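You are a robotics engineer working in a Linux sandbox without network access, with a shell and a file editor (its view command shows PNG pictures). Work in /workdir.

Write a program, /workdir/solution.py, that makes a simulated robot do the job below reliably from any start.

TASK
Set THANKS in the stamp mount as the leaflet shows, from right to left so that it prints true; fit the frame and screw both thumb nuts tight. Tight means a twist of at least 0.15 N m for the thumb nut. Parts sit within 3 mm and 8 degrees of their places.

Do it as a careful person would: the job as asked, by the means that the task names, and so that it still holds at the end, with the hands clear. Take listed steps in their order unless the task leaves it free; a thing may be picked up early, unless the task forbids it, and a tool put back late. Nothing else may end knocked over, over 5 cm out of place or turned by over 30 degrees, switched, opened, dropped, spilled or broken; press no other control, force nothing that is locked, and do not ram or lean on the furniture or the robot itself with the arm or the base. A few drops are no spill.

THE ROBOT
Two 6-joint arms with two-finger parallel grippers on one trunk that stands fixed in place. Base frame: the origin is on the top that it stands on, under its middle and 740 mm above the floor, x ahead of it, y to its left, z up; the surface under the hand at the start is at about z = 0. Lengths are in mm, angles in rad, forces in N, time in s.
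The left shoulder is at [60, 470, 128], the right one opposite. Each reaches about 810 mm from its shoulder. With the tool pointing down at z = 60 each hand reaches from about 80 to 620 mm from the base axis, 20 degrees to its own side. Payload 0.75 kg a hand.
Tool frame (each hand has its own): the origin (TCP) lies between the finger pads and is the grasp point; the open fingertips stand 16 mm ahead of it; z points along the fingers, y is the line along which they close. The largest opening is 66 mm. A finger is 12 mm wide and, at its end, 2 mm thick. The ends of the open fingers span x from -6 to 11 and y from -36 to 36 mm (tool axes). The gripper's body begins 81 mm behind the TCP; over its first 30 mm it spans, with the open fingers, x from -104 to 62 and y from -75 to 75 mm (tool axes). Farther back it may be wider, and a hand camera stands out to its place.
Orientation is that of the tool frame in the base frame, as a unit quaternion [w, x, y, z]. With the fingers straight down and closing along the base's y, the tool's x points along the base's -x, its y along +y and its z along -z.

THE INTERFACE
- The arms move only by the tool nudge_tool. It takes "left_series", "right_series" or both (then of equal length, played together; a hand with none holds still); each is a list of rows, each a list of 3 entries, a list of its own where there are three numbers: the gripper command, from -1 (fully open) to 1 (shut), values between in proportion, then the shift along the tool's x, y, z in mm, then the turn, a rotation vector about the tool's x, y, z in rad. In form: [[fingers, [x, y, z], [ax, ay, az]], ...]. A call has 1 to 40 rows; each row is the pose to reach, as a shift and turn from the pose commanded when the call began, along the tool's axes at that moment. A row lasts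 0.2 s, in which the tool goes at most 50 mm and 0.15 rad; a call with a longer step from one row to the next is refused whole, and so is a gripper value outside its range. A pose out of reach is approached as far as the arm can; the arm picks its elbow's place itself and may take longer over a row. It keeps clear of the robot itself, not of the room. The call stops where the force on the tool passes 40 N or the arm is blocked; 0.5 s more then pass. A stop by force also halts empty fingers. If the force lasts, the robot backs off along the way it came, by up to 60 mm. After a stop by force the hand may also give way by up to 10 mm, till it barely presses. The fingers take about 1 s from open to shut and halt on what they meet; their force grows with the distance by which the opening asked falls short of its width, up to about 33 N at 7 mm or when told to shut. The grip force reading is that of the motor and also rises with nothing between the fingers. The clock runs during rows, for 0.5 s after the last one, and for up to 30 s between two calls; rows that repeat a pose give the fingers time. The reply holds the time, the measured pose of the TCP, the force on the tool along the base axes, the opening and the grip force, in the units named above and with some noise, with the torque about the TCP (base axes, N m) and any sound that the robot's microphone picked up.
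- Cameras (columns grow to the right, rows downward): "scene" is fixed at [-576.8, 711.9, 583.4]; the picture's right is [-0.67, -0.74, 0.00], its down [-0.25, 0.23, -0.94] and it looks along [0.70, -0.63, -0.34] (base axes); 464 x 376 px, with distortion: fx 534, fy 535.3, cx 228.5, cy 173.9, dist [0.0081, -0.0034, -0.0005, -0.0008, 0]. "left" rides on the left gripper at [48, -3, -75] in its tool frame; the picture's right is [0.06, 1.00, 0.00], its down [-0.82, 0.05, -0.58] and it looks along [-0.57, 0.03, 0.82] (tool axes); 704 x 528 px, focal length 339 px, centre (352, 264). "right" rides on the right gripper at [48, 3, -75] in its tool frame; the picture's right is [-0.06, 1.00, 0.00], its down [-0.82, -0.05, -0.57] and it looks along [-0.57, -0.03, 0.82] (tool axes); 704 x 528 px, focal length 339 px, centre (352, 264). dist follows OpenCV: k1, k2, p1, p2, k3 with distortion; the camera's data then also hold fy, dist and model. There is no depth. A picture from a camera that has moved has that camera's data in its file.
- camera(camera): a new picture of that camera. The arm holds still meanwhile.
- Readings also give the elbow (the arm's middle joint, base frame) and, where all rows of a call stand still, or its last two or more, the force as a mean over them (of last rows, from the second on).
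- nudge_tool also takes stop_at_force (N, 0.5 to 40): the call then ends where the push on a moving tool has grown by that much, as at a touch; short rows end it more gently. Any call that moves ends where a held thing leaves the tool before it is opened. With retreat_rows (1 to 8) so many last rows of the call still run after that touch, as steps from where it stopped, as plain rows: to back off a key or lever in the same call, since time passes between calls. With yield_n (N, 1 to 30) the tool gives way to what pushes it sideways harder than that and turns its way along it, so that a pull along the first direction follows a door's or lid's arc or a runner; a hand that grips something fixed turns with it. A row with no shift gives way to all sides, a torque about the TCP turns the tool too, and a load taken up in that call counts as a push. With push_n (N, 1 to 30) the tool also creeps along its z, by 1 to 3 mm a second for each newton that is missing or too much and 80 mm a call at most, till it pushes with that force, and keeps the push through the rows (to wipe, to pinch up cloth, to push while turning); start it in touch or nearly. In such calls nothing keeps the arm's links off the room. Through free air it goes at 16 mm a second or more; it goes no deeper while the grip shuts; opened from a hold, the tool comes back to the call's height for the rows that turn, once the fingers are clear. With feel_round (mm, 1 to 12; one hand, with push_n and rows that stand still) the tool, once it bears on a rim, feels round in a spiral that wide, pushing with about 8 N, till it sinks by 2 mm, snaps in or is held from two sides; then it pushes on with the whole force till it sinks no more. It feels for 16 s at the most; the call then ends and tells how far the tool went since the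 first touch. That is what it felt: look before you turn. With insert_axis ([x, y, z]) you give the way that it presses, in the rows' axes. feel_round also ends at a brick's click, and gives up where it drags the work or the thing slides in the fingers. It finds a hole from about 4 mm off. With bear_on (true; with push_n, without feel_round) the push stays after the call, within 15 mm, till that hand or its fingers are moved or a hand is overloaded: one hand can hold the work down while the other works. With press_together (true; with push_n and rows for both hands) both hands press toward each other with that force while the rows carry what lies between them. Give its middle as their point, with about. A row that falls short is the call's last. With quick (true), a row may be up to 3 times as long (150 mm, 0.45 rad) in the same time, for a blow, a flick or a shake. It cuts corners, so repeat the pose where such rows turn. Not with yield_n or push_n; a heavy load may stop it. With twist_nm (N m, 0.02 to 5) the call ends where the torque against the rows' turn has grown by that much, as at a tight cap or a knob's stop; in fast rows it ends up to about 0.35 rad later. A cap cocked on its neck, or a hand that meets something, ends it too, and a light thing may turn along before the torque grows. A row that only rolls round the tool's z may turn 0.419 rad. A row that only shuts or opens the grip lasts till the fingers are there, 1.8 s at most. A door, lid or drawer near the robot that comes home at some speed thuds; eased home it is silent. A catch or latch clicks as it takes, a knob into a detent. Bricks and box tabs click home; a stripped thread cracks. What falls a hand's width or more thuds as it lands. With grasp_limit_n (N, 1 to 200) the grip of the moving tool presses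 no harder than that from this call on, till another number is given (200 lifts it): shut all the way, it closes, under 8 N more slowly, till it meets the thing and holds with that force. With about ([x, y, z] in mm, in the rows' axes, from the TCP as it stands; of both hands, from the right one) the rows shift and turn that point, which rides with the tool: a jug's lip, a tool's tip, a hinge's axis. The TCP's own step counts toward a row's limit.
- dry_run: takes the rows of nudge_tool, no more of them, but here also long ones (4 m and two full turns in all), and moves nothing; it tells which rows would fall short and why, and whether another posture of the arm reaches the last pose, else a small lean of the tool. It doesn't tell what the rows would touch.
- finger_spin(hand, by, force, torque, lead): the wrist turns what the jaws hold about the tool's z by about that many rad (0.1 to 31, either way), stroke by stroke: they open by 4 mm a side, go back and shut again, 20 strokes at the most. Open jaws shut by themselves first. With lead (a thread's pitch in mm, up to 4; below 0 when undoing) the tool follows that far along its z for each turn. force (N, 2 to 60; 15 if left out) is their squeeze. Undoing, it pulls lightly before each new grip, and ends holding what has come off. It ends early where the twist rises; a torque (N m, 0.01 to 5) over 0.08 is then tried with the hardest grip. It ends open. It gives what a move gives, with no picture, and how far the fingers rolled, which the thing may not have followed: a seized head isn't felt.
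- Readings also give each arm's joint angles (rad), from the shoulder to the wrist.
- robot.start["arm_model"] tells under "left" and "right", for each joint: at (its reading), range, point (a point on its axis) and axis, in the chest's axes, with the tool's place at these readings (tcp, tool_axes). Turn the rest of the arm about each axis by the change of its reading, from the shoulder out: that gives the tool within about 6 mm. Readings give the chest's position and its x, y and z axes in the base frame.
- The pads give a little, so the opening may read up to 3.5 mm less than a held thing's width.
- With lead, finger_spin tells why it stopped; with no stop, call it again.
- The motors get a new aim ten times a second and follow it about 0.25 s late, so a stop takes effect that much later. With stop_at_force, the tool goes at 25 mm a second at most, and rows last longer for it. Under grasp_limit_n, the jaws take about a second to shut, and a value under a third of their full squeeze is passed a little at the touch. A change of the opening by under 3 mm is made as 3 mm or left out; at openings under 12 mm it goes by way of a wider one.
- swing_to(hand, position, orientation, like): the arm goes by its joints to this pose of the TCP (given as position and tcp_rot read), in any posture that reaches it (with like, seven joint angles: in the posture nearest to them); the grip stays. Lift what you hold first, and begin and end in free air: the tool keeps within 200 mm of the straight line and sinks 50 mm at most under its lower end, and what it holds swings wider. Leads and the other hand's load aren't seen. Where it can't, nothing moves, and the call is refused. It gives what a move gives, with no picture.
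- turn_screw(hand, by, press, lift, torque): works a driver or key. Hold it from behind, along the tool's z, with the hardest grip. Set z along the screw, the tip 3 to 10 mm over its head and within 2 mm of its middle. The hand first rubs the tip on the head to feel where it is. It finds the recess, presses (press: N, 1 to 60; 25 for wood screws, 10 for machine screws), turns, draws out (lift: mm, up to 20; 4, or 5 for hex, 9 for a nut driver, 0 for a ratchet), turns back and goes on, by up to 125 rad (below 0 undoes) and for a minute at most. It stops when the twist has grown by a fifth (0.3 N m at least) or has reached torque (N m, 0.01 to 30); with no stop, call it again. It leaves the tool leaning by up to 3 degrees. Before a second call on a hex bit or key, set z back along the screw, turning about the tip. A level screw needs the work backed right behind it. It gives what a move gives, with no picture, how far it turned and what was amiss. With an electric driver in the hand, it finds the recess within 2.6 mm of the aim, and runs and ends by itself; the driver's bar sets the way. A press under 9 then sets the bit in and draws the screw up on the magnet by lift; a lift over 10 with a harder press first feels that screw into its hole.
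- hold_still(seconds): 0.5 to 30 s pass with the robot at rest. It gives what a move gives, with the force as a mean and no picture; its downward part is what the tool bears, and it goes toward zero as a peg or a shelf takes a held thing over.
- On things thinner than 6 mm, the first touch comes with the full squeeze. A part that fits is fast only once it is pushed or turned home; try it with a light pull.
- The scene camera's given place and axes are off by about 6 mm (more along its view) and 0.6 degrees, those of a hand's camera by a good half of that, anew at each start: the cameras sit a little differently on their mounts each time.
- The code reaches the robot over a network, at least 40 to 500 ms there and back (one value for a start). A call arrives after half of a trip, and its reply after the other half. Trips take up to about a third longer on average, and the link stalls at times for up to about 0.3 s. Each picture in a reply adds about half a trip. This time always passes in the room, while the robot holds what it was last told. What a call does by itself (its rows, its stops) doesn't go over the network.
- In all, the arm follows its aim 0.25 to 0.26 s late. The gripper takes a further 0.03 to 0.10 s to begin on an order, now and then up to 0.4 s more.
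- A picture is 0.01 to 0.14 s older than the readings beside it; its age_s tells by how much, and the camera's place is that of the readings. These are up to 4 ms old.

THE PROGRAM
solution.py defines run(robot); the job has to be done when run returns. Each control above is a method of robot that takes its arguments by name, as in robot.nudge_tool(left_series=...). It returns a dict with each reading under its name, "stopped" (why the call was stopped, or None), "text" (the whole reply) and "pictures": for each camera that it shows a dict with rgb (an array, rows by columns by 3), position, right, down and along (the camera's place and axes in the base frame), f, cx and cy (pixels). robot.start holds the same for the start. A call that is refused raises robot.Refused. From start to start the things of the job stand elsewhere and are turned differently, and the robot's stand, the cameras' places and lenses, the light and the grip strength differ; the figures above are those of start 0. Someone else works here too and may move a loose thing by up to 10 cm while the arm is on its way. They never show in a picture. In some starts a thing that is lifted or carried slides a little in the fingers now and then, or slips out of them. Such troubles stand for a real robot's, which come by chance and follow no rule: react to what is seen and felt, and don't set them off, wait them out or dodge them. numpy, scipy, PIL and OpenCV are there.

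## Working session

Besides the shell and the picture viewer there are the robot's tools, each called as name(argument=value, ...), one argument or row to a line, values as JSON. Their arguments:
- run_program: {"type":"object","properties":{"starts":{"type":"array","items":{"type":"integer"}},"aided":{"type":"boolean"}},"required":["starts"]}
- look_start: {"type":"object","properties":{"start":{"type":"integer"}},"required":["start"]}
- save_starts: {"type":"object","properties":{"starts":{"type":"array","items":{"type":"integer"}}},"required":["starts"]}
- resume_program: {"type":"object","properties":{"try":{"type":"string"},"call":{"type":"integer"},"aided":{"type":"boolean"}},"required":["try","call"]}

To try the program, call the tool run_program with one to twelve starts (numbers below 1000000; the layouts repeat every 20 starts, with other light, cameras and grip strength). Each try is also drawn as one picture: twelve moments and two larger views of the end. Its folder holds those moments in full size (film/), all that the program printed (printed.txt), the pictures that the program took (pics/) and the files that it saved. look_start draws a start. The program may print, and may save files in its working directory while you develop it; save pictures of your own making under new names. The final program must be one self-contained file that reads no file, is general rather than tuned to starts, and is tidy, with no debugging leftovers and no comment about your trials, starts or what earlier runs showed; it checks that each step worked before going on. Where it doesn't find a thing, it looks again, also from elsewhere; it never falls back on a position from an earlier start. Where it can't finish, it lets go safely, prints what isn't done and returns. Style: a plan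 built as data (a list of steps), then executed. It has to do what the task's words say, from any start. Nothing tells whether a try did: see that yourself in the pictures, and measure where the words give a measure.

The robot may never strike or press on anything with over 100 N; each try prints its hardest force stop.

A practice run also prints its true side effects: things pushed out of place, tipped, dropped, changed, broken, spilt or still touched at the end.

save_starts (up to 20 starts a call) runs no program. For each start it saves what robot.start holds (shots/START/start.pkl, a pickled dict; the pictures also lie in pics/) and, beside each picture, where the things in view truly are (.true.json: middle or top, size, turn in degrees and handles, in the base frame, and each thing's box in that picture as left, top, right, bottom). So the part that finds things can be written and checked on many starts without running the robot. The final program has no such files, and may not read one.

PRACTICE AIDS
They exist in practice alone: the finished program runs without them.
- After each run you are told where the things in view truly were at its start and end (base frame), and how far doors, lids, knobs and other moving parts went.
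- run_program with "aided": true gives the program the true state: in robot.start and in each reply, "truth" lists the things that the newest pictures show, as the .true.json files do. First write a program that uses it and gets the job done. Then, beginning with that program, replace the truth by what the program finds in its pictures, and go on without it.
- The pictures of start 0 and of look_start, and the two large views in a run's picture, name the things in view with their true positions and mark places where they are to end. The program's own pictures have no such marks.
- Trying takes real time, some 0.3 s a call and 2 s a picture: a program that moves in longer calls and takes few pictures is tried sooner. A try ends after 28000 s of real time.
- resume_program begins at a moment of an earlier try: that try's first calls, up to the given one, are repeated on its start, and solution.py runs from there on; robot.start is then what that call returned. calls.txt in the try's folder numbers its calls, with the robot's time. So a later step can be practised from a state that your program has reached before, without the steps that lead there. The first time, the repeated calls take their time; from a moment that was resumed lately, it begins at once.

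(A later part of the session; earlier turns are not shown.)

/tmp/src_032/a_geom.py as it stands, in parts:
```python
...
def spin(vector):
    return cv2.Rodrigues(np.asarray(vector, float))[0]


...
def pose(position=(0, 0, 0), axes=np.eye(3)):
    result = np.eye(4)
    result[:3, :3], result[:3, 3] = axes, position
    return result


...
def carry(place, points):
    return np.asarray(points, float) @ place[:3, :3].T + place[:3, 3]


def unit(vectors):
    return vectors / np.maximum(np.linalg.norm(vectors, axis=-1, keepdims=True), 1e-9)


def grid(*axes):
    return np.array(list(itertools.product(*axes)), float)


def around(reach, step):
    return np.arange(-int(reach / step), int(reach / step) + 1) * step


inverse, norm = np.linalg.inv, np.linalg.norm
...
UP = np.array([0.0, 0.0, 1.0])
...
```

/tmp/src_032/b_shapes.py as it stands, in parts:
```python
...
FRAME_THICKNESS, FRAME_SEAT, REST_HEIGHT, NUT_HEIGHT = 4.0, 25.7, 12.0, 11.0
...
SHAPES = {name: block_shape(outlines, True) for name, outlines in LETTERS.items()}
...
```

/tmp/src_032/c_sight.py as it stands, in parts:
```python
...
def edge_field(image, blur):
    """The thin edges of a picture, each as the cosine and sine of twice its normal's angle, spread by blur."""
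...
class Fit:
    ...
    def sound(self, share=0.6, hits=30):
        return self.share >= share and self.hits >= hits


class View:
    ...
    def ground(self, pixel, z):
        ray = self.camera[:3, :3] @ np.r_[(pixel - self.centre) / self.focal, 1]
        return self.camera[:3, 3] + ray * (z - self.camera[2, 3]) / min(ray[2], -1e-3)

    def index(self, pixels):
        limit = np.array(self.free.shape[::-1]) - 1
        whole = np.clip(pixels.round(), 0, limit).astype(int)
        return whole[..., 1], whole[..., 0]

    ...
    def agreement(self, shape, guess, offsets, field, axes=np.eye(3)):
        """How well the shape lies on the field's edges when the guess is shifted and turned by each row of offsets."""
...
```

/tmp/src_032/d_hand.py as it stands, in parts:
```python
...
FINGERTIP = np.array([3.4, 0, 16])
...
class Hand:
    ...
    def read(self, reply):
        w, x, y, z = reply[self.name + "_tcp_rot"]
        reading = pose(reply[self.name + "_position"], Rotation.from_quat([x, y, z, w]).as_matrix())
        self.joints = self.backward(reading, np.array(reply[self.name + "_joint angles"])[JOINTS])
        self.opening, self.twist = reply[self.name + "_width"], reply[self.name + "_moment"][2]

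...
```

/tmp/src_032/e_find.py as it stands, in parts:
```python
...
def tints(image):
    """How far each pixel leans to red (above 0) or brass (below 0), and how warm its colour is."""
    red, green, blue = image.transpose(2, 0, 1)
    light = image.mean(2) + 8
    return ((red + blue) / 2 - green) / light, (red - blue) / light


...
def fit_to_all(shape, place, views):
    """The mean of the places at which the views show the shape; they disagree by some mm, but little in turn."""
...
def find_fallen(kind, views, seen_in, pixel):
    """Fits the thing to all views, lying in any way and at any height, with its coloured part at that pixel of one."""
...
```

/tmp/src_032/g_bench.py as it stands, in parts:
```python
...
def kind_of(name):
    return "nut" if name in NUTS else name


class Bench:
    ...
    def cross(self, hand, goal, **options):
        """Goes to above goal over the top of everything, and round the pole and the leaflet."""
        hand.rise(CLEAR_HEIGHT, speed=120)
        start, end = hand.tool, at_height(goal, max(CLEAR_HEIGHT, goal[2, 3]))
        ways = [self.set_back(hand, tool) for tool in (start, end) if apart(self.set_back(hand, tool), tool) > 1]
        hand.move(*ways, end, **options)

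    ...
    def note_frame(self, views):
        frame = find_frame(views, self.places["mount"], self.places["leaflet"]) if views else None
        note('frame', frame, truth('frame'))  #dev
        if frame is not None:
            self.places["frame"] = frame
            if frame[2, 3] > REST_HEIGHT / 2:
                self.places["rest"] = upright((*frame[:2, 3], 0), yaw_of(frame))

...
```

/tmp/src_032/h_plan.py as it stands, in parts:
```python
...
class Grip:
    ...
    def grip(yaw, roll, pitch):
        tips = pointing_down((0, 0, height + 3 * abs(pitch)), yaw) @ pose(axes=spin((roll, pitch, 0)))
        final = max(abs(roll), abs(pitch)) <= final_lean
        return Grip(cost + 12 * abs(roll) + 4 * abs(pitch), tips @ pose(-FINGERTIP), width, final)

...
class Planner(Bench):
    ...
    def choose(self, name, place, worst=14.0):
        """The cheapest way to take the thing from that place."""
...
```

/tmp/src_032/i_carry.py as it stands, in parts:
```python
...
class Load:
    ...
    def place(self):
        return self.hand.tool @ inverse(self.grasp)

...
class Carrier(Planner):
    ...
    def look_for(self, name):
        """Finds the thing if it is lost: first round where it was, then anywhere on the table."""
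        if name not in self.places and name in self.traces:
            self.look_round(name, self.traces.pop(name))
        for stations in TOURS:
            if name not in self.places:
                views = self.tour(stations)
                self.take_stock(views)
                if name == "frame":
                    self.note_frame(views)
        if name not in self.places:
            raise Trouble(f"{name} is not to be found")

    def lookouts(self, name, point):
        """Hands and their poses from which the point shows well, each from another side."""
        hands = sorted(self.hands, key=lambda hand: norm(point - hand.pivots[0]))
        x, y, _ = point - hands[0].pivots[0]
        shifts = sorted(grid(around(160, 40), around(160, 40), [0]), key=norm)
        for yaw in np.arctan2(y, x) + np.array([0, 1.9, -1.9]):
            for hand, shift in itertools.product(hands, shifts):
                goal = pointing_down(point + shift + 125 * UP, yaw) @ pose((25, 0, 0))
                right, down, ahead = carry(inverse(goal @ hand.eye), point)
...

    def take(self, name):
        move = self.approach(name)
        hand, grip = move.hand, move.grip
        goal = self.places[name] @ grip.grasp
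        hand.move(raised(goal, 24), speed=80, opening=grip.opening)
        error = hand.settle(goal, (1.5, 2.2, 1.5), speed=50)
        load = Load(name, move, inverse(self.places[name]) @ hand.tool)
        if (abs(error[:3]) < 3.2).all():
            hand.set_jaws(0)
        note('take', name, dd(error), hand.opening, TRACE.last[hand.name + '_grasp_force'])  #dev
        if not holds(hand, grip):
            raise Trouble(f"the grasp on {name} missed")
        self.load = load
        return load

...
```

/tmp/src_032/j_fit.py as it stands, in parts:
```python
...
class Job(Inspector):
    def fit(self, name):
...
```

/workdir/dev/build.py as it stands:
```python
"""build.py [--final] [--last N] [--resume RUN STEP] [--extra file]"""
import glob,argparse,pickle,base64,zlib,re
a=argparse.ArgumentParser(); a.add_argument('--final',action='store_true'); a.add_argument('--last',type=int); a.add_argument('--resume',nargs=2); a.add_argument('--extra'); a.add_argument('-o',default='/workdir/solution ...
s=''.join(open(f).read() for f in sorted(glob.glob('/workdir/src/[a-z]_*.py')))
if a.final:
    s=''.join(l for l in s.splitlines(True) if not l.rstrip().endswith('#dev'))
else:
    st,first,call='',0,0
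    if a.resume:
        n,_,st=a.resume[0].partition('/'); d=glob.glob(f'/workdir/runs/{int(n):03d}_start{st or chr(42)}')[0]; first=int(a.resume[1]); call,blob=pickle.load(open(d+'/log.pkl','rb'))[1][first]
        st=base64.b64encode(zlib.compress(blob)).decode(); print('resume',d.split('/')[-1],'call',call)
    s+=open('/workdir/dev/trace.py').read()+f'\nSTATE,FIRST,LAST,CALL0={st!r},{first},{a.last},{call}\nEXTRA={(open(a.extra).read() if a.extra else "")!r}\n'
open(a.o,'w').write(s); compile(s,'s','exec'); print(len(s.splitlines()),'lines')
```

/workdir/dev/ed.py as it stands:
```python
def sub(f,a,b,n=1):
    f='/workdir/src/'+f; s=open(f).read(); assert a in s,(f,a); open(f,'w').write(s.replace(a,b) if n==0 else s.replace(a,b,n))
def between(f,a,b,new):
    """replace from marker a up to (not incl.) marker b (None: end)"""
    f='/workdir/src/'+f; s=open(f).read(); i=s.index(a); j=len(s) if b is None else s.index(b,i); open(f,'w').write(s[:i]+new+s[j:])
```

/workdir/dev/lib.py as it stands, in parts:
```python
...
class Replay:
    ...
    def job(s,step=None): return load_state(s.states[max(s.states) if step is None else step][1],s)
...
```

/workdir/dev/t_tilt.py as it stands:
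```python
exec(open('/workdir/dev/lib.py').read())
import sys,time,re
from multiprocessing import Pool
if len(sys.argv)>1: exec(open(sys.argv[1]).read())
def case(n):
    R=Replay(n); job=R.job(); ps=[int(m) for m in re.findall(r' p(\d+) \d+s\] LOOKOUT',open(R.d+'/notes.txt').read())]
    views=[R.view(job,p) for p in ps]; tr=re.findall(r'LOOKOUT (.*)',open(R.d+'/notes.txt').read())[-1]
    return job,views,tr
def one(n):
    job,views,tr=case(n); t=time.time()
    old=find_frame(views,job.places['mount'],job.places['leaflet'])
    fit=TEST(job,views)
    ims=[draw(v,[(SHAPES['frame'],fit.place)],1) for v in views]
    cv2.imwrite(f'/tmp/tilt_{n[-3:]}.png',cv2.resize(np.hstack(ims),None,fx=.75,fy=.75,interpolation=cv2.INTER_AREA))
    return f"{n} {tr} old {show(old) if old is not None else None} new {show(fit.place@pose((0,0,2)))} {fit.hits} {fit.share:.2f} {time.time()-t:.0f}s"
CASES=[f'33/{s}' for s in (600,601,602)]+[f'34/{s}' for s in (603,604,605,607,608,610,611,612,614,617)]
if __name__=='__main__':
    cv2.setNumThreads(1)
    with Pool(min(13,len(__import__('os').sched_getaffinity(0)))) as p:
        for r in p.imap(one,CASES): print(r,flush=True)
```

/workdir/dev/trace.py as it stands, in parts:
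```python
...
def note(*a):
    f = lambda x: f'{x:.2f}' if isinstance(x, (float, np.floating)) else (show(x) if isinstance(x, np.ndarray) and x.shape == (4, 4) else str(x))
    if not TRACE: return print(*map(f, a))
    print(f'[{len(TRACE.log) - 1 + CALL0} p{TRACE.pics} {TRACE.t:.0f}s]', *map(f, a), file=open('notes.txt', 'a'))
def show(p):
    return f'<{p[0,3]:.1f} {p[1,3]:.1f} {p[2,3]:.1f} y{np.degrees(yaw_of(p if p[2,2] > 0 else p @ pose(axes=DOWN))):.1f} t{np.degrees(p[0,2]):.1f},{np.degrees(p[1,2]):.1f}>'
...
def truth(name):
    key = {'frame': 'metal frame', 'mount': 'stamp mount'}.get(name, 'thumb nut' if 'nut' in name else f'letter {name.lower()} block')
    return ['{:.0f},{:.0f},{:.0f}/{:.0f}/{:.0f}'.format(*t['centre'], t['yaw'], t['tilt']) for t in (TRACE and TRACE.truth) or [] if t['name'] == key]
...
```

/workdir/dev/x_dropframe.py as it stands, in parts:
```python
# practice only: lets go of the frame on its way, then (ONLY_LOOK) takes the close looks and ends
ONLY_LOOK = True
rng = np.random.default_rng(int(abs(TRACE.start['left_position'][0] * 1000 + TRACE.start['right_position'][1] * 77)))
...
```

View /tmp/v.png

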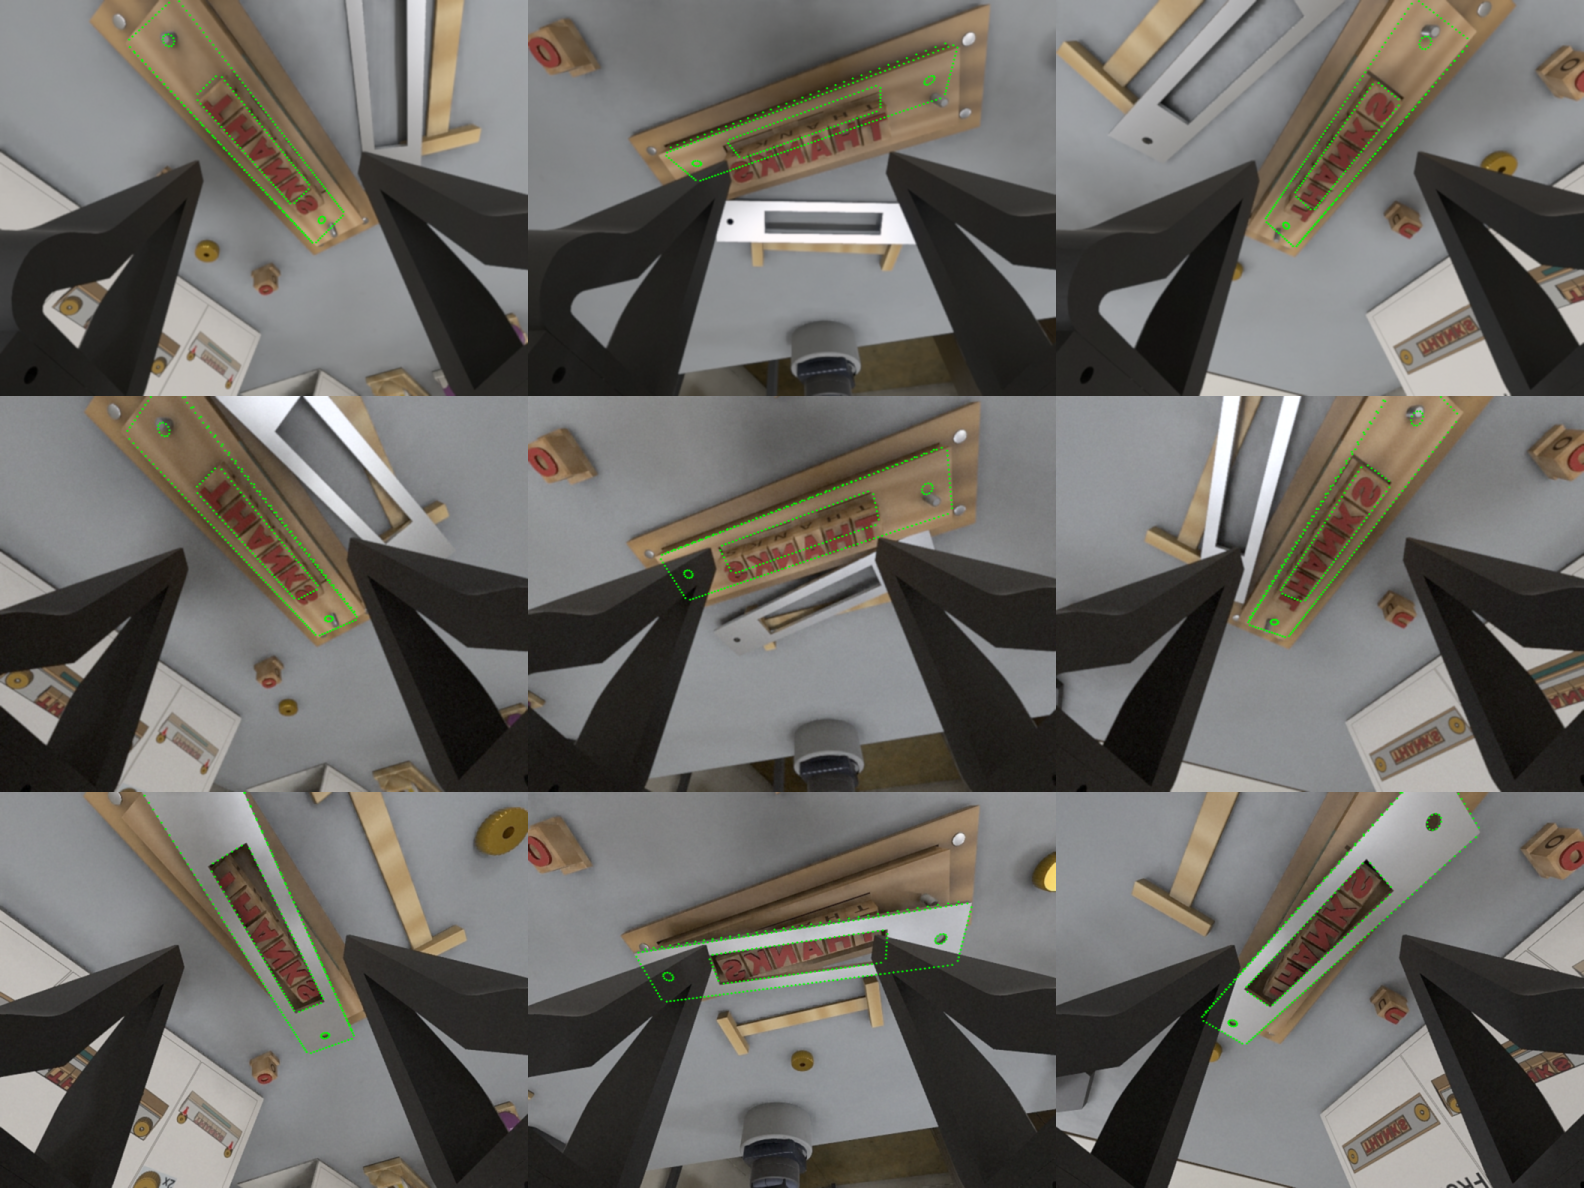

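```bash
cd /workdir && cat > /tmp/v2.py <<'E'
def beside_grey(view):
    """The pixels that may lie on an edge of bare metal."""
    return view.free & (cv2.erode(np.uint8(tints(view.image)[1] > 0.22), np.ones((7, 7))) == 0)


def edge_planes(view):
    """The planes through the camera and each long, straight edge beside grey, as normal and distance."""
    eye, usable = view.camera[:3, 3], beside_grey(view)
    for a, b in cv2.createLineSegmentDetector().detect(np.uint8(view.image.mean(2).clip(0, 255)))[0].reshape(-1, 2, 2):
        if norm(a - b) > 50 and usable[view.index((a + b) / 2)]:
            normal = unit(np.cross(view.ground(a, 0) - eye, view.ground(b, 0) - eye))
            yield normal, normal @ eye


def find_fallen_frame(views, point):
    """Fits the frame to all views, lying in any way along a straight edge that two of them show near the point."""
    shape, fields = SHAPES["frame"], [edge_field(view.image, 2.5) * beside_grey(view)[..., None] for view in views]
    slides, guesses = grid([0], around(120, 4), [0], [0], [0], [0]), [(0, pose(point))]
    for one, other in itertools.combinations([list(edge_planes(view)) for view in views], 2):
        for (a, from_a), (b, from_b) in itertools.product(one, other):
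            along = unit(np.cross(a, b))
            middle = np.linalg.pinv([a, b, along]) @ (from_a, from_b, along @ point)
            if abs(along[2]) < 0.5 and -10 < middle[2] < 80 and norm(middle - point) < 170:
                across = unit(np.cross(along, UP))
                edge = pose(middle, np.transpose([across, along, np.cross(across, along)]))
                for roll, side in grid(around(0.45, 0.15), (-21, 21)):
                    guess = edge @ pose(axes=spin((0, roll, 0))) @ pose((side, 0, -FRAME_THICKNESS))
                    scores = sum(view.agreement(shape, guess, slides, field, guess[:3, :3])
                                 for view, field in zip(views, fields))
                    guesses.append((scores.max(), guess @ pose(slides[scores.argmax(), :3])))
    guesses.sort(key=lambda guess: -guess[0])
    return max((fit_to_all(shape, place, views) for _, place in guesses[:20]), key=lambda fit: fit.hits * fit.share)
def TEST(job,views): return find_fallen_frame(views, job.traces['frame'])
E
sed -i "s/    old=find_frame(views,job.places\['mount'\],job.places\['leaflet'\])/    old=None/" dev/t_tilt.py
OMP_NUM_THREADS=1 OPENBLAS_NUM_THREADS=1 timeout 560 python3 dev/t_tilt.py /tmp/v2.py
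```

```text
33/600 ['241,-68,14/-82/0'] old None new <239.0 -70.9 14.4 y-173.2 t-0.4,0.1> 760 0.95 15s
33/601 ['165,-102,7/-56/180'] old None new <169.8 -100.0 6.9 y33.9 t0.2,0.4> 727 0.94 18s
33/602 ['291,-87,36/21/19'] old None new <291.3 -89.8 36.0 y109.4 t-18.5,-0.1> 762 0.88 10s
34/603 ['292,-67,38/33/17'] old None new <292.2 -71.1 37.9 y-59.1 t-17.3,0.5> 773 0.88 13s
34/604 ['278,-9,32/-17/16'] old None new <275.9 -7.9 32.2 y72.2 t-14.7,6.3> 749 0.95 15s
34/605 ['281,-122,48/80/0'] old None new <283.7 -123.1 48.3 y170.6 t-1.0,0.3> 735 0.94 14s
34/607 ['240,-63,10/-110/21'] old None new <241.0 -64.4 9.5 y-19.9 t20.0,-7.7> 574 0.92 15s
34/608 ['211,-128,30/-26/15'] old None new <213.7 -128.9 30.8 y64.8 t-14.7,0.4> 727 0.84 14s
34/610 ['219,-103,9/-59/3'] old None new <222.6 -100.7 8.7 y32.0 t1.8,-3.1> 747 0.97 12s
34/611 ['267,-66,14/101/0'] old None new <273.6 -61.8 13.1 y-168.7 t0.8,0.5> 616 0.96 11s
34/612 ['209,-157,30/-179/15'] old None new <207.6 -154.4 30.5 y91.6 t-14.9,-0.5> 820 0.90 13s
34/614 ['264,-65,2/90/0'] old None new <262.7 -70.6 2.1 y-0.6 t0.2,0.3> 615 0.99 13s
34/617 ['278,-149,33/22/17'] old None new <280.2 -148.0 33.3 y110.7 t-17.0,-0.0> 755 0.86 13s
```

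```bash
cd /workdir && grep -H "spot frame.* False" runs/0[2-3]*/notes.txt | cut -c1-200; grep -H "TROUBLE fit frame" runs/0[2-3]*/notes.txt | grep -v purpose | cut -c1-220; echo; grep -h "\] frame <" runs/0[2-3]*/notes.txt | awk '{print $7}' | sort -n | sed -n '1,4p;$p'
```

```text
runs/022_start211/notes.txt:[178 p41 349s] TROUBLE fit frame the right hand did not get through its move: stopped in row 6 (right hand): the held thing left the tool; the commanded pose is now the measured one
runs/023_start304/notes.txt:[193 p46 316s] TROUBLE fit frame the right hand did not get through its move: stopped in row 5 (right hand): the held thing left the tool; the commanded pose is now the measured one
runs/024_start411/notes.txt:[180 p42 318s] TROUBLE fit frame the right hand did not get through its move: stopped in row 6 (right hand): the held thing left the tool; the commanded pose is now the measured one
runs/026_start318/notes.txt:[358 p96 630s] TROUBLE fit frame not seen at its seat: frame
runs/026_start331/notes.txt:[422 p122 794s] TROUBLE fit frame the right hand did not get through its move: stopped in row 6 (right hand): the held thing left the tool; the commanded pose is now the measured one
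runs/026_start334/notes.txt:[396 p100 824s] TROUBLE fit frame frame is not to be found
runs/026_start334/notes.txt:[444 p122 919s] TROUBLE fit frame no hand can get at frame
runs/027_start419/notes.txt:[176 p41 344s] TROUBLE fit frame the right hand did not get through its move: stopped in row 6 (right hand): the held thing left the tool; the commanded pose is now the measured one

-1.0
10.5
10.9
11.0
13.1
```

```bash
cd /workdir && python3 - <<'E'
exec(open('dev/ed.py').read())
new=open('/tmp/v2.py').read().split('def TEST')[0]
s=open('src/e_find.py').read()
s+='\n\n'+new
open('src/e_find.py','w').write(s)
between('i_carry.py','''        if name == "frame":
            return self.note_frame(views)
''','''    def take(self, name):''','''        if name == "frame":
            fits = [find_fallen_frame(views, point)] if views else []
        else:
            strays = [stray for view in views for stray in self.strays(name, view, point)]
            strays.sort(key=lambda stray: -stray[0])
            fits = (find_fallen(kind_of(name), views, view, pixel) for _, view, pixel in strays[:3])
        for fit in fits:
            note('fallen', name, len(views), fit.place, fit.hits, fit.share, carry(fit.place, 14 * UP), truth(name))  #dev
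            if fit.sound(0.75 if name == "frame" else 0.5, 50):
                self.places[name] = fit.place
                return

''')
sub('g_bench.py',''' self.places["leaflet"]) if views else None''',''' self.places["leaflet"])''')
E
cat dev/ed.py; sed -n '/def look_round/,/def inspect_load/p' src/i_carry.py
```

```text
def sub(f,a,b,n=1):
    f='/workdir/src/'+f; s=open(f).read(); assert a in s,(f,a); open(f,'w').write(s.replace(a,b) if n==0 else s.replace(a,b,n))
def between(f,a,b,new):
    """replace from marker a up to (not incl.) marker b (None: end)"""
    f='/workdir/src/'+f; s=open(f).read(); i=s.index(a); j=len(s) if b is None else s.index(b,i); open(f,'w').write(s[:i]+new+s[j:])
    def look_round(self, name, point):
        """Looks closely for a thing that may have fallen over, or onto something."""
        views = []
        for hand, goal in self.lookouts(name, point):
            self.travel(hand, goal, opening=WIDEST)
            views.append(hand.look())
            if name in self.take_stock(views[-1:]) and self.spot(name, views[-1]):
                return
        if name == "frame":
            fits = [find_fallen_frame(views, point)] if views else []
        else:
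            strays = [stray for view in views for stray in self.strays(name, view, point)]
            strays.sort(key=lambda stray: -stray[0])
            fits = (find_fallen(kind_of(name), views, view, pixel) for _, view, pixel in strays[:3])
        for fit in fits:
            note('fallen', name, len(views), fit.place, fit.hits, fit.share, carry(fit.place, 14 * UP), truth(name))  #dev
            if fit.sound(0.75 if name == "frame" else 0.5, 50):
                self.places[name] = fit.place
                return

    def take(self, name):
        move = self.approach(name)
        hand, grip = move.hand, move.grip
        goal = self.places[name] @ grip.grasp
        hand.move(raised(goal, 24), speed=80, opening=grip.opening)
        error = hand.settle(goal, (1.5, 2.2, 1.5), speed=50)
        load = Load(name, move, inverse(self.places[name]) @ hand.tool)
        if (abs(error[:3]) < 3.2).all():
            hand.set_jaws(0)
        note('take', name, dd(error), hand.opening, TRACE.last[hand.name + '_grasp_force'])  #dev
        if not holds(hand, grip):
            raise Trouble(f"the grasp on {name} missed")
        self.load = load
        return load

    def inspect_load(self, load):
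```

```bash
cd /workdir && cat > /tmp/v3.py <<'E'
def TEST(job,views):
    fit=find_fallen_frame(views, job.traces['frame']); job.places['frame']=fit.place
    m=job.choose('frame',fit.place)
    print(show(fit.place), m.hand and m.hand.name, round(m.cost,2), m.hand and (round(m.grip.cost,2), show(fit.place@m.grip.grasp), np.round(carry(m.grip.grasp,FINGERTIP),1), m.seat is not None),flush=True)
    return fit
E
OMP_NUM_THREADS=1 OPENBLAS_NUM_THREADS=1 timeout 560 python3 dev/t_tilt.py /tmp/v3.py | grep -v old
```

```text
<239.0 -70.9 12.4 y-173.2 t-0.4,0.1> right 0.07 (0.0, '<238.6 -67.5 21.4 y96.8 t0.4,-0.1>', array([ 0.,  0., -7.]), True)
<169.8 -100.0 4.9 y33.9 t0.2,0.4> right 10.76 (3.52, '<169.6 -104.2 21.7 y-56.1 t7.4,4.7>', array([0., 0., 1.]), False)
<291.9 -89.8 34.1 y109.4 t-18.5,-0.1> right 0.17 (0.0, '<286.0 -90.9 41.6 y-160.6 t18.5,0.1>', array([ 0.,  0., -7.]), True)
<292.8 -71.2 35.9 y-59.1 t-17.3,0.5> right 0.15 (0.0, '<287.3 -72.8 43.7 y-149.1 t17.3,-0.5>', array([ 0.,  0., -7.]), True)
<276.4 -8.1 30.2 y72.2 t-14.7,6.3> right 0.08 (0.0, '<277.2 -8.1 39.8 y-17.8 t14.7,-6.3>', array([ 0.,  0., -7.]), True)
<283.8 -123.1 46.3 y170.6 t-1.0,0.3> right 0.17 (0.0, '<284.2 -119.7 55.3 y80.6 t1.0,-0.3>', array([ 0.,  0., -7.]), True)
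<240.3 -64.2 7.7 y-19.9 t20.0,-7.7> right 4.19 (2.32, '<246.5 -63.0 23.8 y70.1 t-16.9,6.6>', array([0., 0., 1.]), True)
<214.2 -128.9 28.8 y64.8 t-14.7,0.4> right 0.08 (0.0, '<214.9 -130.3 38.3 y-25.2 t14.7,-0.4>', array([ 0.,  0., -7.]), True)
<222.6 -100.6 6.7 y32.0 t1.8,-3.1> right 0.99 (0.8, '<224.8 -104.2 19.5 y-58.0 t-1.8,3.1>', array([ 0.,  0., -3.]), True)
<273.6 -61.8 11.1 y-168.7 t0.8,0.5> right 2.96 (1.6, '<274.5 -65.0 28.1 y-78.7 t-0.8,-0.5>', array([0., 0., 1.]), True)
<208.1 -154.4 28.5 y91.6 t-14.9,-0.5> right 0.0 (0.0, '<209.1 -154.4 38.1 y1.6 t14.9,0.5>', array([ 0.,  0., -7.]), True)
<262.7 -70.7 0.1 y-0.6 t0.2,0.3> right 11.52 (1.92, '<262.8 -65.9 17.0 y89.4 t-0.3,-4.9>', array([0. , 0. , 1.2]), True)
<280.8 -148.0 31.4 y110.7 t-17.0,-0.0> right 0.07 (0.0, '<281.2 -146.8 40.9 y20.7 t17.0,0.0>', array([ 0.,  0., -7.]), True)
```

```bash
cd /workdir && sed -i 's/^ONLY_LOOK = True/ONLY_LOOK = False/' dev/x_dropframe.py && python3 dev/build.py --extra dev/x_dropframe.py && python3 dev/lint.py
```

```text
1821 lines
once: ['__getattr__']
slim {'s'}
attrs never read set()
930 162 note('leaflet', guess, fit.place, fit.hits, fit.share, [t['centre'] + [t['yaw']] for t in TRACE.truth or [] if t['name'] == 'leaflet'] if TRACE else '
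1030 220 for hand in self.hands: note(hand.name, (hand.offsets * 1000).round(), dd(difference(hand.given_eye, hand.eye)), [round(norm(o.misses(self.places["mou
1069 185 for name in found: (name in self.places and apart(self.places[name], found[name]) < 8) or note('found', name, found[name], merits[:, names.index(name)
1328 140 note('approach', name, move.hand.name, move.cost, known @ move.grip.grasp, 'direct' if move.seat is not None else 'relay')  #dev
1389 122 note('fallen', name, len(views), fit.place, fit.hits, fit.share, carry(fit.place, 14 * UP), truth(name))  #dev
1415 140 note('held', load.name, dd(difference(guess, fit.place)), fit.hits, fit.share, fit.place, truth(load.name), load.hand.opening)  #dev
1516 136 if fit.hits: note('   fitted', name, inverse(mount) @ fit.place, fit.hits, fit.share, name in seated, truth(name))  #dev
1669 140 note('stroke', hand.wound - start, hand.tool, hand.opening, force(hand), self.fitted[name][2, 3], truth(name), truth('mount'))  #dev
1719 158 note('TROUBLE', action.__name__, *arguments, trouble if isinstance(trouble, (Trouble, action.__self__.robot.Refused)) else _tb.format_exc())  #dev
1772 127 return {**rep, 'pictures': {k: {a: b for a, b in v.items() if a != 'rgb'} for k, v in rep.get('pictures', {}).items()}}
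1779 177 note('REPLY', m, rep['stopped'], [l for l in rep['text'].split('\n') if not l.startswith(('left_', 'right_', 'chest', 'time_s', 'left joints', 'right 
1784 145 f = lambda x: f'{x:.2f}' if isinstance(x, (float, np.floating)) else (show(x) if isinstance(x, np.ndarray) and x.shape == (4, 4) else str(x))
1788 173 return f'<{p[0,3]:.1f} {p[1,3]:.1f} {p[2,3]:.1f} y{np.degrees(yaw_of(p if p[2,2] > 0 else p @ pose(axes=DOWN))):.1f} t{np.degrees(p[0,2]):.1f},{np.deg
1789 123 def dd(d): return '(' + ' '.join(f'{x:.1f}' for x in d[:3]) + ' | ' + ' '.join(f'{x:.1f}' for x in np.degrees(d[3:])) + ')'
1791 134 key = {'frame': 'metal frame', 'mount': 'stamp mount'}.get(name, 'thumb nut' if 'nut' in name else f'letter {name.lower()} block')
1792 150 return ['{:.0f},{:.0f},{:.0f}/{:.0f}/{:.0f}'.format(*t['centre'], t['yaw'], t['tilt']) for t in (TRACE and TRACE.truth) or [] if t['name'] == key]
1798 195 j, hs = _pickle.loads(blob); job = Job.__new__(Job); vars(job).update(j); job.robot = robot; job.hands = []; job.load = None; job.done = j.get('done',
1821 1800 EXTRA="# practice only: lets go of the frame on its way, then (ONLY_LOOK) takes the close looks and ends\nONLY_LOOK = False\nrng = np.random.default_r
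non-ascii set()
```

run_program(
  starts=[601,602,604,605,607,608,611,614],
  aided=true,
)

```text
start 601: the program ran to its end; ended at 531 s after 292 calls; force stops 0; side effects: none; picture: runs/035_start601/film.png
truly, at the start (base frame, mm): letter t block middle [387.0, -154.0, 14.0], turned -12.0 degrees; letter h block middle [97.0, -214.0, 14.0], turned -45.0 degrees; letter a block middle [414.0, -37.0, 14.0], turned -71.0 degrees; letter n block middle [251.0, -335.0, 14.0], turned -157.0 degrees; letter k block middle [378.0, 164.0, 14.0], turned -23.0 degrees; letter s block middle [86.0, 2.0, 14.0], turned -49.0 degrees; metal frame middle [185.0, -86.0, 14.0], turned -88.0 degrees; thumb nut middle [164.0, 128.0, 6.0], turned 116.0 degrees; thumb nut middle [195.0, 67.0, 6.0], turned -17.0 degrees; letter u block middle [385.0, -96.0, 14.0], turned -87.0 degrees; stamp mount middle [285.0, -70.0, 20.0], turned -90.0 degrees; letter o block middle [389.0, 60.0, 14.0], turned -94.0 degrees; frame rest middle [185.0, -86.0, 6.0], turned -88.0 degrees; leaflet middle [573.0, -132.0, 133.0], turned -90.0 degrees; yellow ribbon spool middle [392.0, 436.0, 42.0], turned 0.0 degrees
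truly, at the end (base frame, mm): letter t block middle [286.0, -119.0, 32.0], turned -89.0 degrees; letter h block middle [286.0, -100.0, 32.0], turned -89.0 degrees; letter a block middle [285.0, -81.0, 32.0], turned -89.0 degrees; letter n block middle [285.0, -62.0, 32.0], turned 91.0 degrees; letter k block middle [285.0, -43.0, 32.0], turned -89.0 degrees; letter s block middle [284.0, -25.0, 32.0], turned -89.0 degrees; metal frame middle [285.0, -71.0, 28.0], turned 91.0 degrees; thumb nut middle [164.0, 128.0, 6.0], turned 116.0 degrees; thumb nut middle [195.0, 67.0, 6.0], turned -17.0 degrees; stamp mount middle [285.0, -71.0, 20.0], turned -90.0 degrees; letter u block middle [385.0, -96.0, 14.0], turned -87.0 degrees; frame rest middle [185.0, -86.0, 6.0], turned -89.0 degrees; letter o block middle [389.0, 60.0, 14.0], turned -94.0 degrees; leaflet middle [573.0, -132.0, 133.0], turned -90.0 degrees
fit frame: let go on purpose
fit frame: the grasp on frame missed
THANKS is set, the frame is on and both nuts are tight.

start 602: the program ran to its end; ended at 468 s after 245 calls; force stops 0; side effects: none; picture: runs/035_start602/film.png
truly, at the start (base frame, mm): letter t block middle [405.0, 144.0, 14.0], turned 99.0 degrees; letter h block middle [502.0, -311.0, 14.0], turned 65.0 degrees; letter a block middle [164.0, 9.0, 14.0], turned 142.0 degrees; letter n block middle [368.0, -383.0, 14.0], turned -108.0 degrees; letter k block middle [392.0, 64.0, 14.0], turned 54.0 degrees; letter s block middle [397.0, 203.0, 14.0], turned 45.0 degrees; metal frame middle [241.0, -117.0, 14.0], turned -90.0 degrees; thumb nut middle [155.0, 70.0, 6.0], turned 95.0 degrees; thumb nut middle [427.0, -10.0, 6.0], turned 83.0 degrees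; stamp mount middle [335.0, -70.0, 20.0], turned -90.0 degrees; frame rest middle [241.0, -117.0, 6.0], turned -90.0 degrees; letter o block middle [439.0, 60.0, 14.0], turned -94.0 degrees; letter u block middle [435.0, -96.0, 14.0], turned -87.0 degrees; leaflet middle [584.0, 17.0, 133.0], turned -91.0 degrees; wooden rod middle [238.0, 436.0, 20.0], turned 90.0 degrees; yellow ribbon spool middle [442.0, 436.0, 42.0], turned 0.0 degrees
truly, at the end (base frame, mm): letter t block middle [335.0, -119.0, 32.0], turned -90.0 degrees; letter h block middle [335.0, -100.0, 32.0], turned -90.0 degrees; letter a block middle [335.0, -81.0, 32.0], turned -90.0 degrees; letter n block middle [335.0, -63.0, 32.0], turned 90.0 degrees; letter k block middle [335.0, -44.0, 32.0], turned -90.0 degrees; letter s block middle [335.0, -25.0, 32.0], turned -89.0 degrees; metal frame middle [335.0, -71.0, 28.0], turned -90.0 degrees; thumb nut middle [155.0, 70.0, 6.0], turned 95.0 degrees; thumb nut middle [427.0, -10.0, 6.0], turned 83.0 degrees; wooden rod middle [238.0, 436.0, 20.0], turned 90.0 degrees; rod rest middle [238.0, 433.0, 11.0], turned -90.0 degrees; frame rest middle [241.0, -117.0, 6.0], turned -90.0 degrees; stamp mount middle [334.0, -71.0, 20.0], turned -90.0 degrees; letter u block middle [435.0, -96.0, 14.0], turned -87.0 degrees; letter o block middle [439.0, 60.0, 14.0], turned -94.0 degrees
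fit frame: let go on purpose
THANKS is set, the frame is on and both nuts are tight.

start 604: the program ran to its end; ended at 386 s after 214 calls; force stops 0; side effects: none; picture: runs/035_start604/film.png
truly, at the start (base frame, mm): letter t block middle [152.0, -215.0, 14.0], turned 7.0 degrees; letter h block middle [439.0, -149.0, 14.0], turned -151.0 degrees; letter a block middle [419.0, -210.0, 14.0], turned -41.0 degrees; letter n block middle [468.0, -50.0, 14.0], turned -169.0 degrees; letter k block middle [259.0, -196.0, 14.0], turned -130.0 degrees; letter s block middle [466.0, 10.0, 14.0], turned -140.0 degrees; metal frame middle [248.0, 37.0, 14.0], turned -97.0 degrees; thumb nut middle [279.0, 246.0, 6.0], turned 130.0 degrees; thumb nut middle [472.0, -258.0, 6.0], turned 174.0 degrees; red ribbon spool middle [442.0, 488.0, 42.0], turned 0.0 degrees; yellow ribbon spool middle [442.0, 436.0, 42.0], turned 0.0 degrees; blue ribbon spool middle [442.0, 540.0, 42.0], turned 0.0 degrees; green ribbon spool middle [442.0, 592.0, 42.0], turned 0.0 degrees; dispenser cradle middle [335.0, 540.0, 29.0], turned -90.0 degrees; spool rest middle [442.0, 540.0, 18.0], turned -90.0 degrees; orange ribbon spool middle [442.0, 644.0, 42.0], turned 0.0 degrees
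truly, at the end (base frame, mm): letter t block middle [334.0, -119.0, 32.0], turned -90.0 degrees; letter h block middle [334.0, -101.0, 32.0], turned -90.0 degrees; letter a block middle [334.0, -82.0, 32.0], turned -90.0 degrees; letter n block middle [334.0, -63.0, 32.0], turned 90.0 degrees; letter k block middle [334.0, -44.0, 32.0], turned -90.0 degrees; letter s block middle [334.0, -24.0, 32.0], turned -90.0 degrees; metal frame middle [334.0, -72.0, 28.0], turned 90.0 degrees; thumb nut middle [279.0, 246.0, 6.0], turned 130.0 degrees; thumb nut middle [472.0, -258.0, 6.0], turned 174.0 degrees; wooden rod middle [238.0, 436.0, 20.0], turned 90.0 degrees; rod rest middle [238.0, 433.0, 11.0], turned -90.0 degrees; yellow ribbon spool middle [442.0, 436.0, 42.0], turned 0.0 degrees; red ribbon spool middle [442.0, 488.0, 42.0], turned 0.0 degrees; dispenser cradle middle [335.0, 540.0, 29.0], turned -90.0 degrees; blue ribbon spool middle [442.0, 540.0, 42.0], turned 0.0 degrees; stamp mount middle [334.0, -71.0, 20.0], turned -90.0 degrees
fit frame: let go on purpose
THANKS is set, the frame is on and both nuts are tight.

start 605: the program ran to its end; ended at 564 s after 262 calls; force stops 0; side effects: none; picture: runs/035_start605/film.png
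truly, at the start (base frame, mm): letter t block middle [386.0, -220.0, 14.0], turned 168.0 degrees; letter h block middle [114.0, -263.0, 14.0], turned 47.0 degrees; letter a block middle [323.0, 102.0, 14.0], turned -115.0 degrees; letter n block middle [380.0, -390.0, 14.0], turned -131.0 degrees; letter k block middle [362.0, 173.0, 14.0], turned -25.0 degrees; letter s block middle [181.0, -356.0, 14.0], turned 85.0 degrees; metal frame middle [191.0, -96.0, 14.0], turned -92.0 degrees; thumb nut middle [126.0, -79.0, 6.0], turned 127.0 degrees; thumb nut middle [266.0, -311.0, 6.0], turned 53.0 degrees; letter o block middle [389.0, 10.0, 14.0], turned -94.0 degrees; stamp mount middle [285.0, -120.0, 20.0], turned -90.0 degrees; letter u block middle [385.0, -146.0, 14.0], turned -87.0 degrees; leaflet middle [535.0, -140.0, 133.0], turned -89.0 degrees; frame rest middle [191.0, -96.0, 6.0], turned -92.0 degrees; yellow ribbon spool middle [392.0, 386.0, 42.0], turned 0.0 degrees; wooden rod middle [188.0, 386.0, 20.0], turned 90.0 degrees
truly, at the end (base frame, mm): letter t block middle [284.0, -169.0, 32.0], turned -90.0 degrees; letter h block middle [284.0, -151.0, 32.0], turned -90.0 degrees; letter a block middle [284.0, -132.0, 32.0], turned -90.0 degrees; letter n block middle [285.0, -113.0, 32.0], turned 90.0 degrees; letter k block middle [285.0, -94.0, 32.0], turned -90.0 degrees; letter s block middle [284.0, -75.0, 32.0], turned -90.0 degrees; metal frame middle [280.0, -120.0, 48.0], turned 81.0 degrees; thumb nut middle [126.0, -79.0, 6.0], turned 127.0 degrees; thumb nut middle [266.0, -311.0, 6.0], turned 53.0 degrees; wooden rod middle [188.0, 386.0, 20.0], turned 90.0 degrees; yellow ribbon spool middle [392.0, 386.0, 42.0], turned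 0.0 degrees; rod rest middle [188.0, 383.0, 11.0], turned -90.0 degrees; red ribbon spool middle [392.0, 438.0, 42.0], turned 0.0 degrees; dispenser cradle middle [285.0, 490.0, 29.0], turned -90.0 degrees; spool rest middle [392.0, 490.0, 18.0], turned -90.0 degrees; stamp mount middle [284.0, -121.0, 20.0], turned -90.0 degrees
fit N: not seen at its seat: N
fit frame: let go on purpose
fit frame: the mount does not show where it was
fit frame: the mount does not show where it was
fit frame: the mount does not show where it was
fit frame: the mount does not show where it was
Not done: fit frame; check T H A N K S frame.

start 607: the program ran to its end; ended at 492 s after 275 calls; force stops 0; side effects: none; picture: runs/035_start607/film.png
truly, at the start (base frame, mm): letter t block middle [421.0, 111.0, 14.0], turned -15.0 degrees; letter h block middle [404.0, -290.0, 14.0], turned -138.0 degrees; letter a block middle [283.0, 106.0, 14.0], turned 169.0 degrees; letter n block middle [541.0, -308.0, 14.0], turned -50.0 degrees; letter k block middle [385.0, -66.0, 14.0], turned -2.0 degrees; letter s block middle [405.0, -13.0, 14.0], turned 7.0 degrees; metal frame middle [200.0, -55.0, 14.0], turned -112.0 degrees; thumb nut middle [466.0, -10.0, 6.0], turned 138.0 degrees; thumb nut middle [326.0, -269.0, 6.0], turned 19.0 degrees; stamp mount middle [335.0, -70.0, 20.0], turned -90.0 degrees; letter o block middle [439.0, 60.0, 14.0], turned -94.0 degrees; letter u block middle [435.0, -96.0, 14.0], turned -87.0 degrees; frame rest middle [200.0, -55.0, 6.0], turned -112.0 degrees; leaflet middle [620.0, -46.0, 133.0], turned -92.0 degrees; wooden rod middle [238.0, 436.0, 20.0], turned 90.0 degrees; yellow ribbon spool middle [442.0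, 436.0, 42.0], turned 0.0 degrees
truly, at the end (base frame, mm): letter t block middle [336.0, -119.0, 32.0], turned -90.0 degrees; letter h block middle [336.0, -101.0, 32.0], turned -90.0 degrees; letter a block middle [336.0, -82.0, 32.0], turned -90.0 degrees; letter n block middle [336.0, -63.0, 32.0], turned 90.0 degrees; letter k block middle [336.0, -44.0, 32.0], turned -90.0 degrees; letter s block middle [336.0, -25.0, 32.0], turned -90.0 degrees; metal frame middle [336.0, -72.0, 28.0], turned -90.0 degrees; thumb nut middle [466.0, -10.0, 6.0], turned 138.0 degrees; thumb nut middle [326.0, -269.0, 6.0], turned 19.0 degrees; wooden rod middle [238.0, 436.0, 20.0], turned 90.0 degrees; rod rest middle [238.0, 433.0, 11.0], turned -90.0 degrees; yellow ribbon spool middle [442.0, 436.0, 42.0], turned 0.0 degrees; dispenser cradle middle [335.0, 540.0, 29.0], turned -90.0 degrees; stamp mount middle [336.0, -71.0, 20.0], turned -90.0 degrees; spool rest middle [442.0, 540.0, 18.0], turned -90.0 degrees; letter u block middle [435.0, -96.0, 14.0], turned -87.0 degrees
fit frame: let go on purpose
fit frame: the right hand did not get through its move: stopped in row 6 (right hand): the held thing left the tool; the commanded pose is now the measured one
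THANKS is set, the frame is on and both nuts are tight.

start 608: the program ran to its end; ended at 410 s after 246 calls; force stops 0; side effects: none; picture: runs/035_start608/film.png
truly, at the start (base frame, mm): letter t block middle [97.0, -237.0, 14.0], turned 42.0 degrees; letter h block middle [477.0, -344.0, 14.0], turned 96.0 degrees; letter a block middle [253.0, 62.0, 14.0], turned 20.0 degrees; letter n block middle [151.0, -349.0, 14.0], turned 124.0 degrees; letter k block middle [366.0, -76.0, 14.0], turned 159.0 degrees; letter s block middle [282.0, -325.0, 14.0], turned -29.0 degrees; metal frame middle [176.0, -133.0, 14.0], turned -92.0 degrees; thumb nut middle [398.0, -346.0, 6.0], turned 121.0 degrees; blue ribbon spool middle [392.0, 490.0, 42.0], turned 0.0 degrees; red ribbon spool middle [392.0, 438.0, 42.0], turned 0.0 degrees; green ribbon spool middle [392.0, 542.0, 42.0], turned 0.0 degrees; yellow ribbon spool middle [392.0, 386.0, 42.0], turned 0.0 degrees; leaflet middle [569.0, 490.0, 133.0], turned -90.0 degrees; spool rest middle [392.0, 490.0, 18.0], turned -90.0 degrees; orange ribbon spool middle [392.0, 594.0, 42.0], turned 0.0 degrees; dispenser cradle middle [285.0, 490.0, 29.0], turned -90.0 degrees
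truly, at the end (base frame, mm): letter t block middle [284.0, -169.0, 32.0], turned -90.0 degrees; letter h block middle [284.0, -150.0, 32.0], turned -90.0 degrees; letter a block middle [284.0, -131.0, 32.0], turned -90.0 degrees; letter n block middle [284.0, -113.0, 32.0], turned -90.0 degrees; letter k block middle [284.0, -94.0, 32.0], turned -90.0 degrees; letter s block middle [284.0, -75.0, 32.0], turned -90.0 degrees; metal frame middle [285.0, -121.0, 28.0], turned 90.0 degrees; thumb nut middle [75.0, -76.0, 6.0], turned 138.0 degrees; thumb nut middle [398.0, -346.0, 6.0], turned 121.0 degrees; wooden rod middle [188.0, 386.0, 20.0], turned 90.0 degrees; yellow ribbon spool middle [392.0, 386.0, 42.0], turned 0.0 degrees; rod rest middle [188.0, 383.0, 11.0], turned -90.0 degrees; red ribbon spool middle [392.0, 438.0, 42.0], turned 0.0 degrees; dispenser cradle middle [285.0, 490.0, 29.0], turned -90.0 degrees; blue ribbon spool middle [392.0, 490.0, 42.0], turned 0.0 degrees; spool rest middle [392.0, 490.0, 18.0], turned -90.0 degrees
fit A: the grasp on A missed
fit frame: let go on purpose
THANKS is set, the frame is on and both nuts are tight.

start 611: the program ran to its end; ended at 420 s after 248 calls; force stops 0; side effects: none; picture: runs/035_start611/film.png
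truly, at the start (base frame, mm): letter t block middle [428.0, -280.0, 14.0], turned -159.0 degrees; letter h block middle [479.0, -259.0, 14.0], turned 71.0 degrees; letter a block middle [272.0, 106.0, 14.0], turned -71.0 degrees; letter n block middle [416.0, -39.0, 14.0], turned -26.0 degrees; letter k block middle [448.0, -152.0, 14.0], turned -10.0 degrees; letter s block middle [110.0, -117.0, 14.0], turned 25.0 degrees; metal frame middle [246.0, -75.0, 14.0], turned -92.0 degrees; thumb nut middle [471.0, 142.0, 6.0], turned 24.0 degrees; thumb nut middle [173.0, -280.0, 6.0], turned 149.0 degrees; stamp mount middle [335.0, -70.0, 20.0], turned -90.0 degrees; frame rest middle [246.0, -75.0, 6.0], turned -92.0 degrees; letter o block middle [439.0, 60.0, 14.0], turned -94.0 degrees; letter u block middle [435.0, -96.0, 14.0], turned -87.0 degrees; leaflet middle [624.0, -92.0, 133.0], turned -93.0 degrees; wooden rod middle [238.0, 436.0, 20.0], turned 90.0 degrees
truly, at the end (base frame, mm): letter t block middle [336.0, -119.0, 32.0], turned -90.0 degrees; letter h block middle [336.0, -100.0, 32.0], turned -90.0 degrees; letter a block middle [336.0, -81.0, 32.0], turned -90.0 degrees; letter n block middle [336.0, -62.0, 32.0], turned -90.0 degrees; letter k block middle [336.0, -43.0, 32.0], turned -90.0 degrees; letter s block middle [336.0, -24.0, 32.0], turned -90.0 degrees; metal frame middle [335.0, -71.0, 28.0], turned 90.0 degrees; thumb nut middle [471.0, 142.0, 6.0], turned 24.0 degrees; thumb nut middle [173.0, -280.0, 6.0], turned 149.0 degrees; wooden rod middle [238.0, 436.0, 20.0], turned 90.0 degrees; rod rest middle [238.0, 433.0, 11.0], turned -90.0 degrees; yellow ribbon spool middle [442.0, 436.0, 42.0], turned 0.0 degrees;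 red ribbon spool middle [442.0, 488.0, 42.0], turned 0.0 degrees; dispenser cradle middle [335.0, 540.0, 29.0], turned -90.0 degrees; frame rest middle [247.0, -75.0, 6.0], turned -92.0 degrees; stamp mount middle [336.0, -70.0, 20.0], turned -90.0 degrees
fit frame: let go on purpose
fit frame: not seen at its seat: frame
THANKS is set, the frame is on and both nuts are tight.

start 614: the program ran to its end; ended at 570 s after 301 calls; force stops 1, the hardest at 42 N; side effects: none; picture: runs/035_start614/film.png
truly, at the start (base frame, mm): letter t block middle [294.0, 119.0, 14.0], turned 31.0 degrees; letter h block middle [199.0, -342.0, 14.0], turned -161.0 degrees; letter a block middle [442.0, -22.0, 14.0], turned -178.0 degrees; letter n block middle [159.0, -193.0, 14.0], turned 60.0 degrees; letter k block middle [336.0, -304.0, 14.0], turned -124.0 degrees; letter s block middle [392.0, -117.0, 14.0], turned -8.0 degrees; metal frame middle [228.0, -139.0, 14.0], turned -89.0 degrees; thumb nut middle [152.0, -62.0, 6.0], turned -110.0 degrees; thumb nut middle [426.0, -261.0, 6.0], turned 3.0 degrees; letter o block middle [439.0, 60.0, 14.0], turned -94.0 degrees; stamp mount middle [335.0, -70.0, 20.0], turned -90.0 degrees; letter u block middle [435.0, -96.0, 14.0], turned -87.0 degrees; frame rest middle [228.0, -139.0, 6.0], turned -89.0 degrees; leaflet middle [601.0, -120.0, 133.0], turned -87.0 degrees; wooden rod middle [238.0, 436.0, 20.0], turned 90.0 degrees; yellow ribbon spool middle [442.0, 436.0, 42.0], turned 0.0 degrees
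truly, at the end (base frame, mm): letter t block middle [334.0, -119.0, 32.0], turned -90.0 degrees; letter h block middle [334.0, -101.0, 32.0], turned -90.0 degrees; letter a block middle [334.0, -82.0, 32.0], turned -90.0 degrees; letter n block middle [334.0, -62.0, 32.0], turned -91.0 degrees; letter k block middle [334.0, -43.0, 32.0], turned -91.0 degrees; letter s block middle [334.0, -24.0, 32.0], turned -91.0 degrees; metal frame middle [274.0, -64.0, 2.0], turned 90.0 degrees; thumb nut middle [152.0, -62.0, 6.0], turned -110.0 degrees; thumb nut middle [426.0, -261.0, 6.0], turned 3.0 degrees; wooden rod middle [238.0, 436.0, 20.0], turned 90.0 degrees; rod rest middle [238.0, 433.0, 11.0], turned -90.0 degrees; yellow ribbon spool middle [442.0, 436.0, 42.0], turned 0.0 degrees; red ribbon spool middle [442.0, 488.0, 42.0], turned 0.0 degrees; frame rest middle [237.0, -128.0, 6.0], turned -80.0 degrees; dispenser cradle middle [335.0, 540.0, 29.0], turned -90.0 degrees; blue ribbon spool middle [442.0, 540.0, 42.0], turned 0.0 degrees
fit frame: let go on purpose
fit frame: not seen at its seat: frame
fit frame: the right hand did not get through its move: stopped in row 2 (right hand): the force on the tool passed its limit at 42 N (the readings are from after the stop); the commanded pose is now the measured one
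fit frame: the grasp on frame missed
fit frame: the grasp on frame missed
Not done: fit frame; check T H A N K S frame.
```

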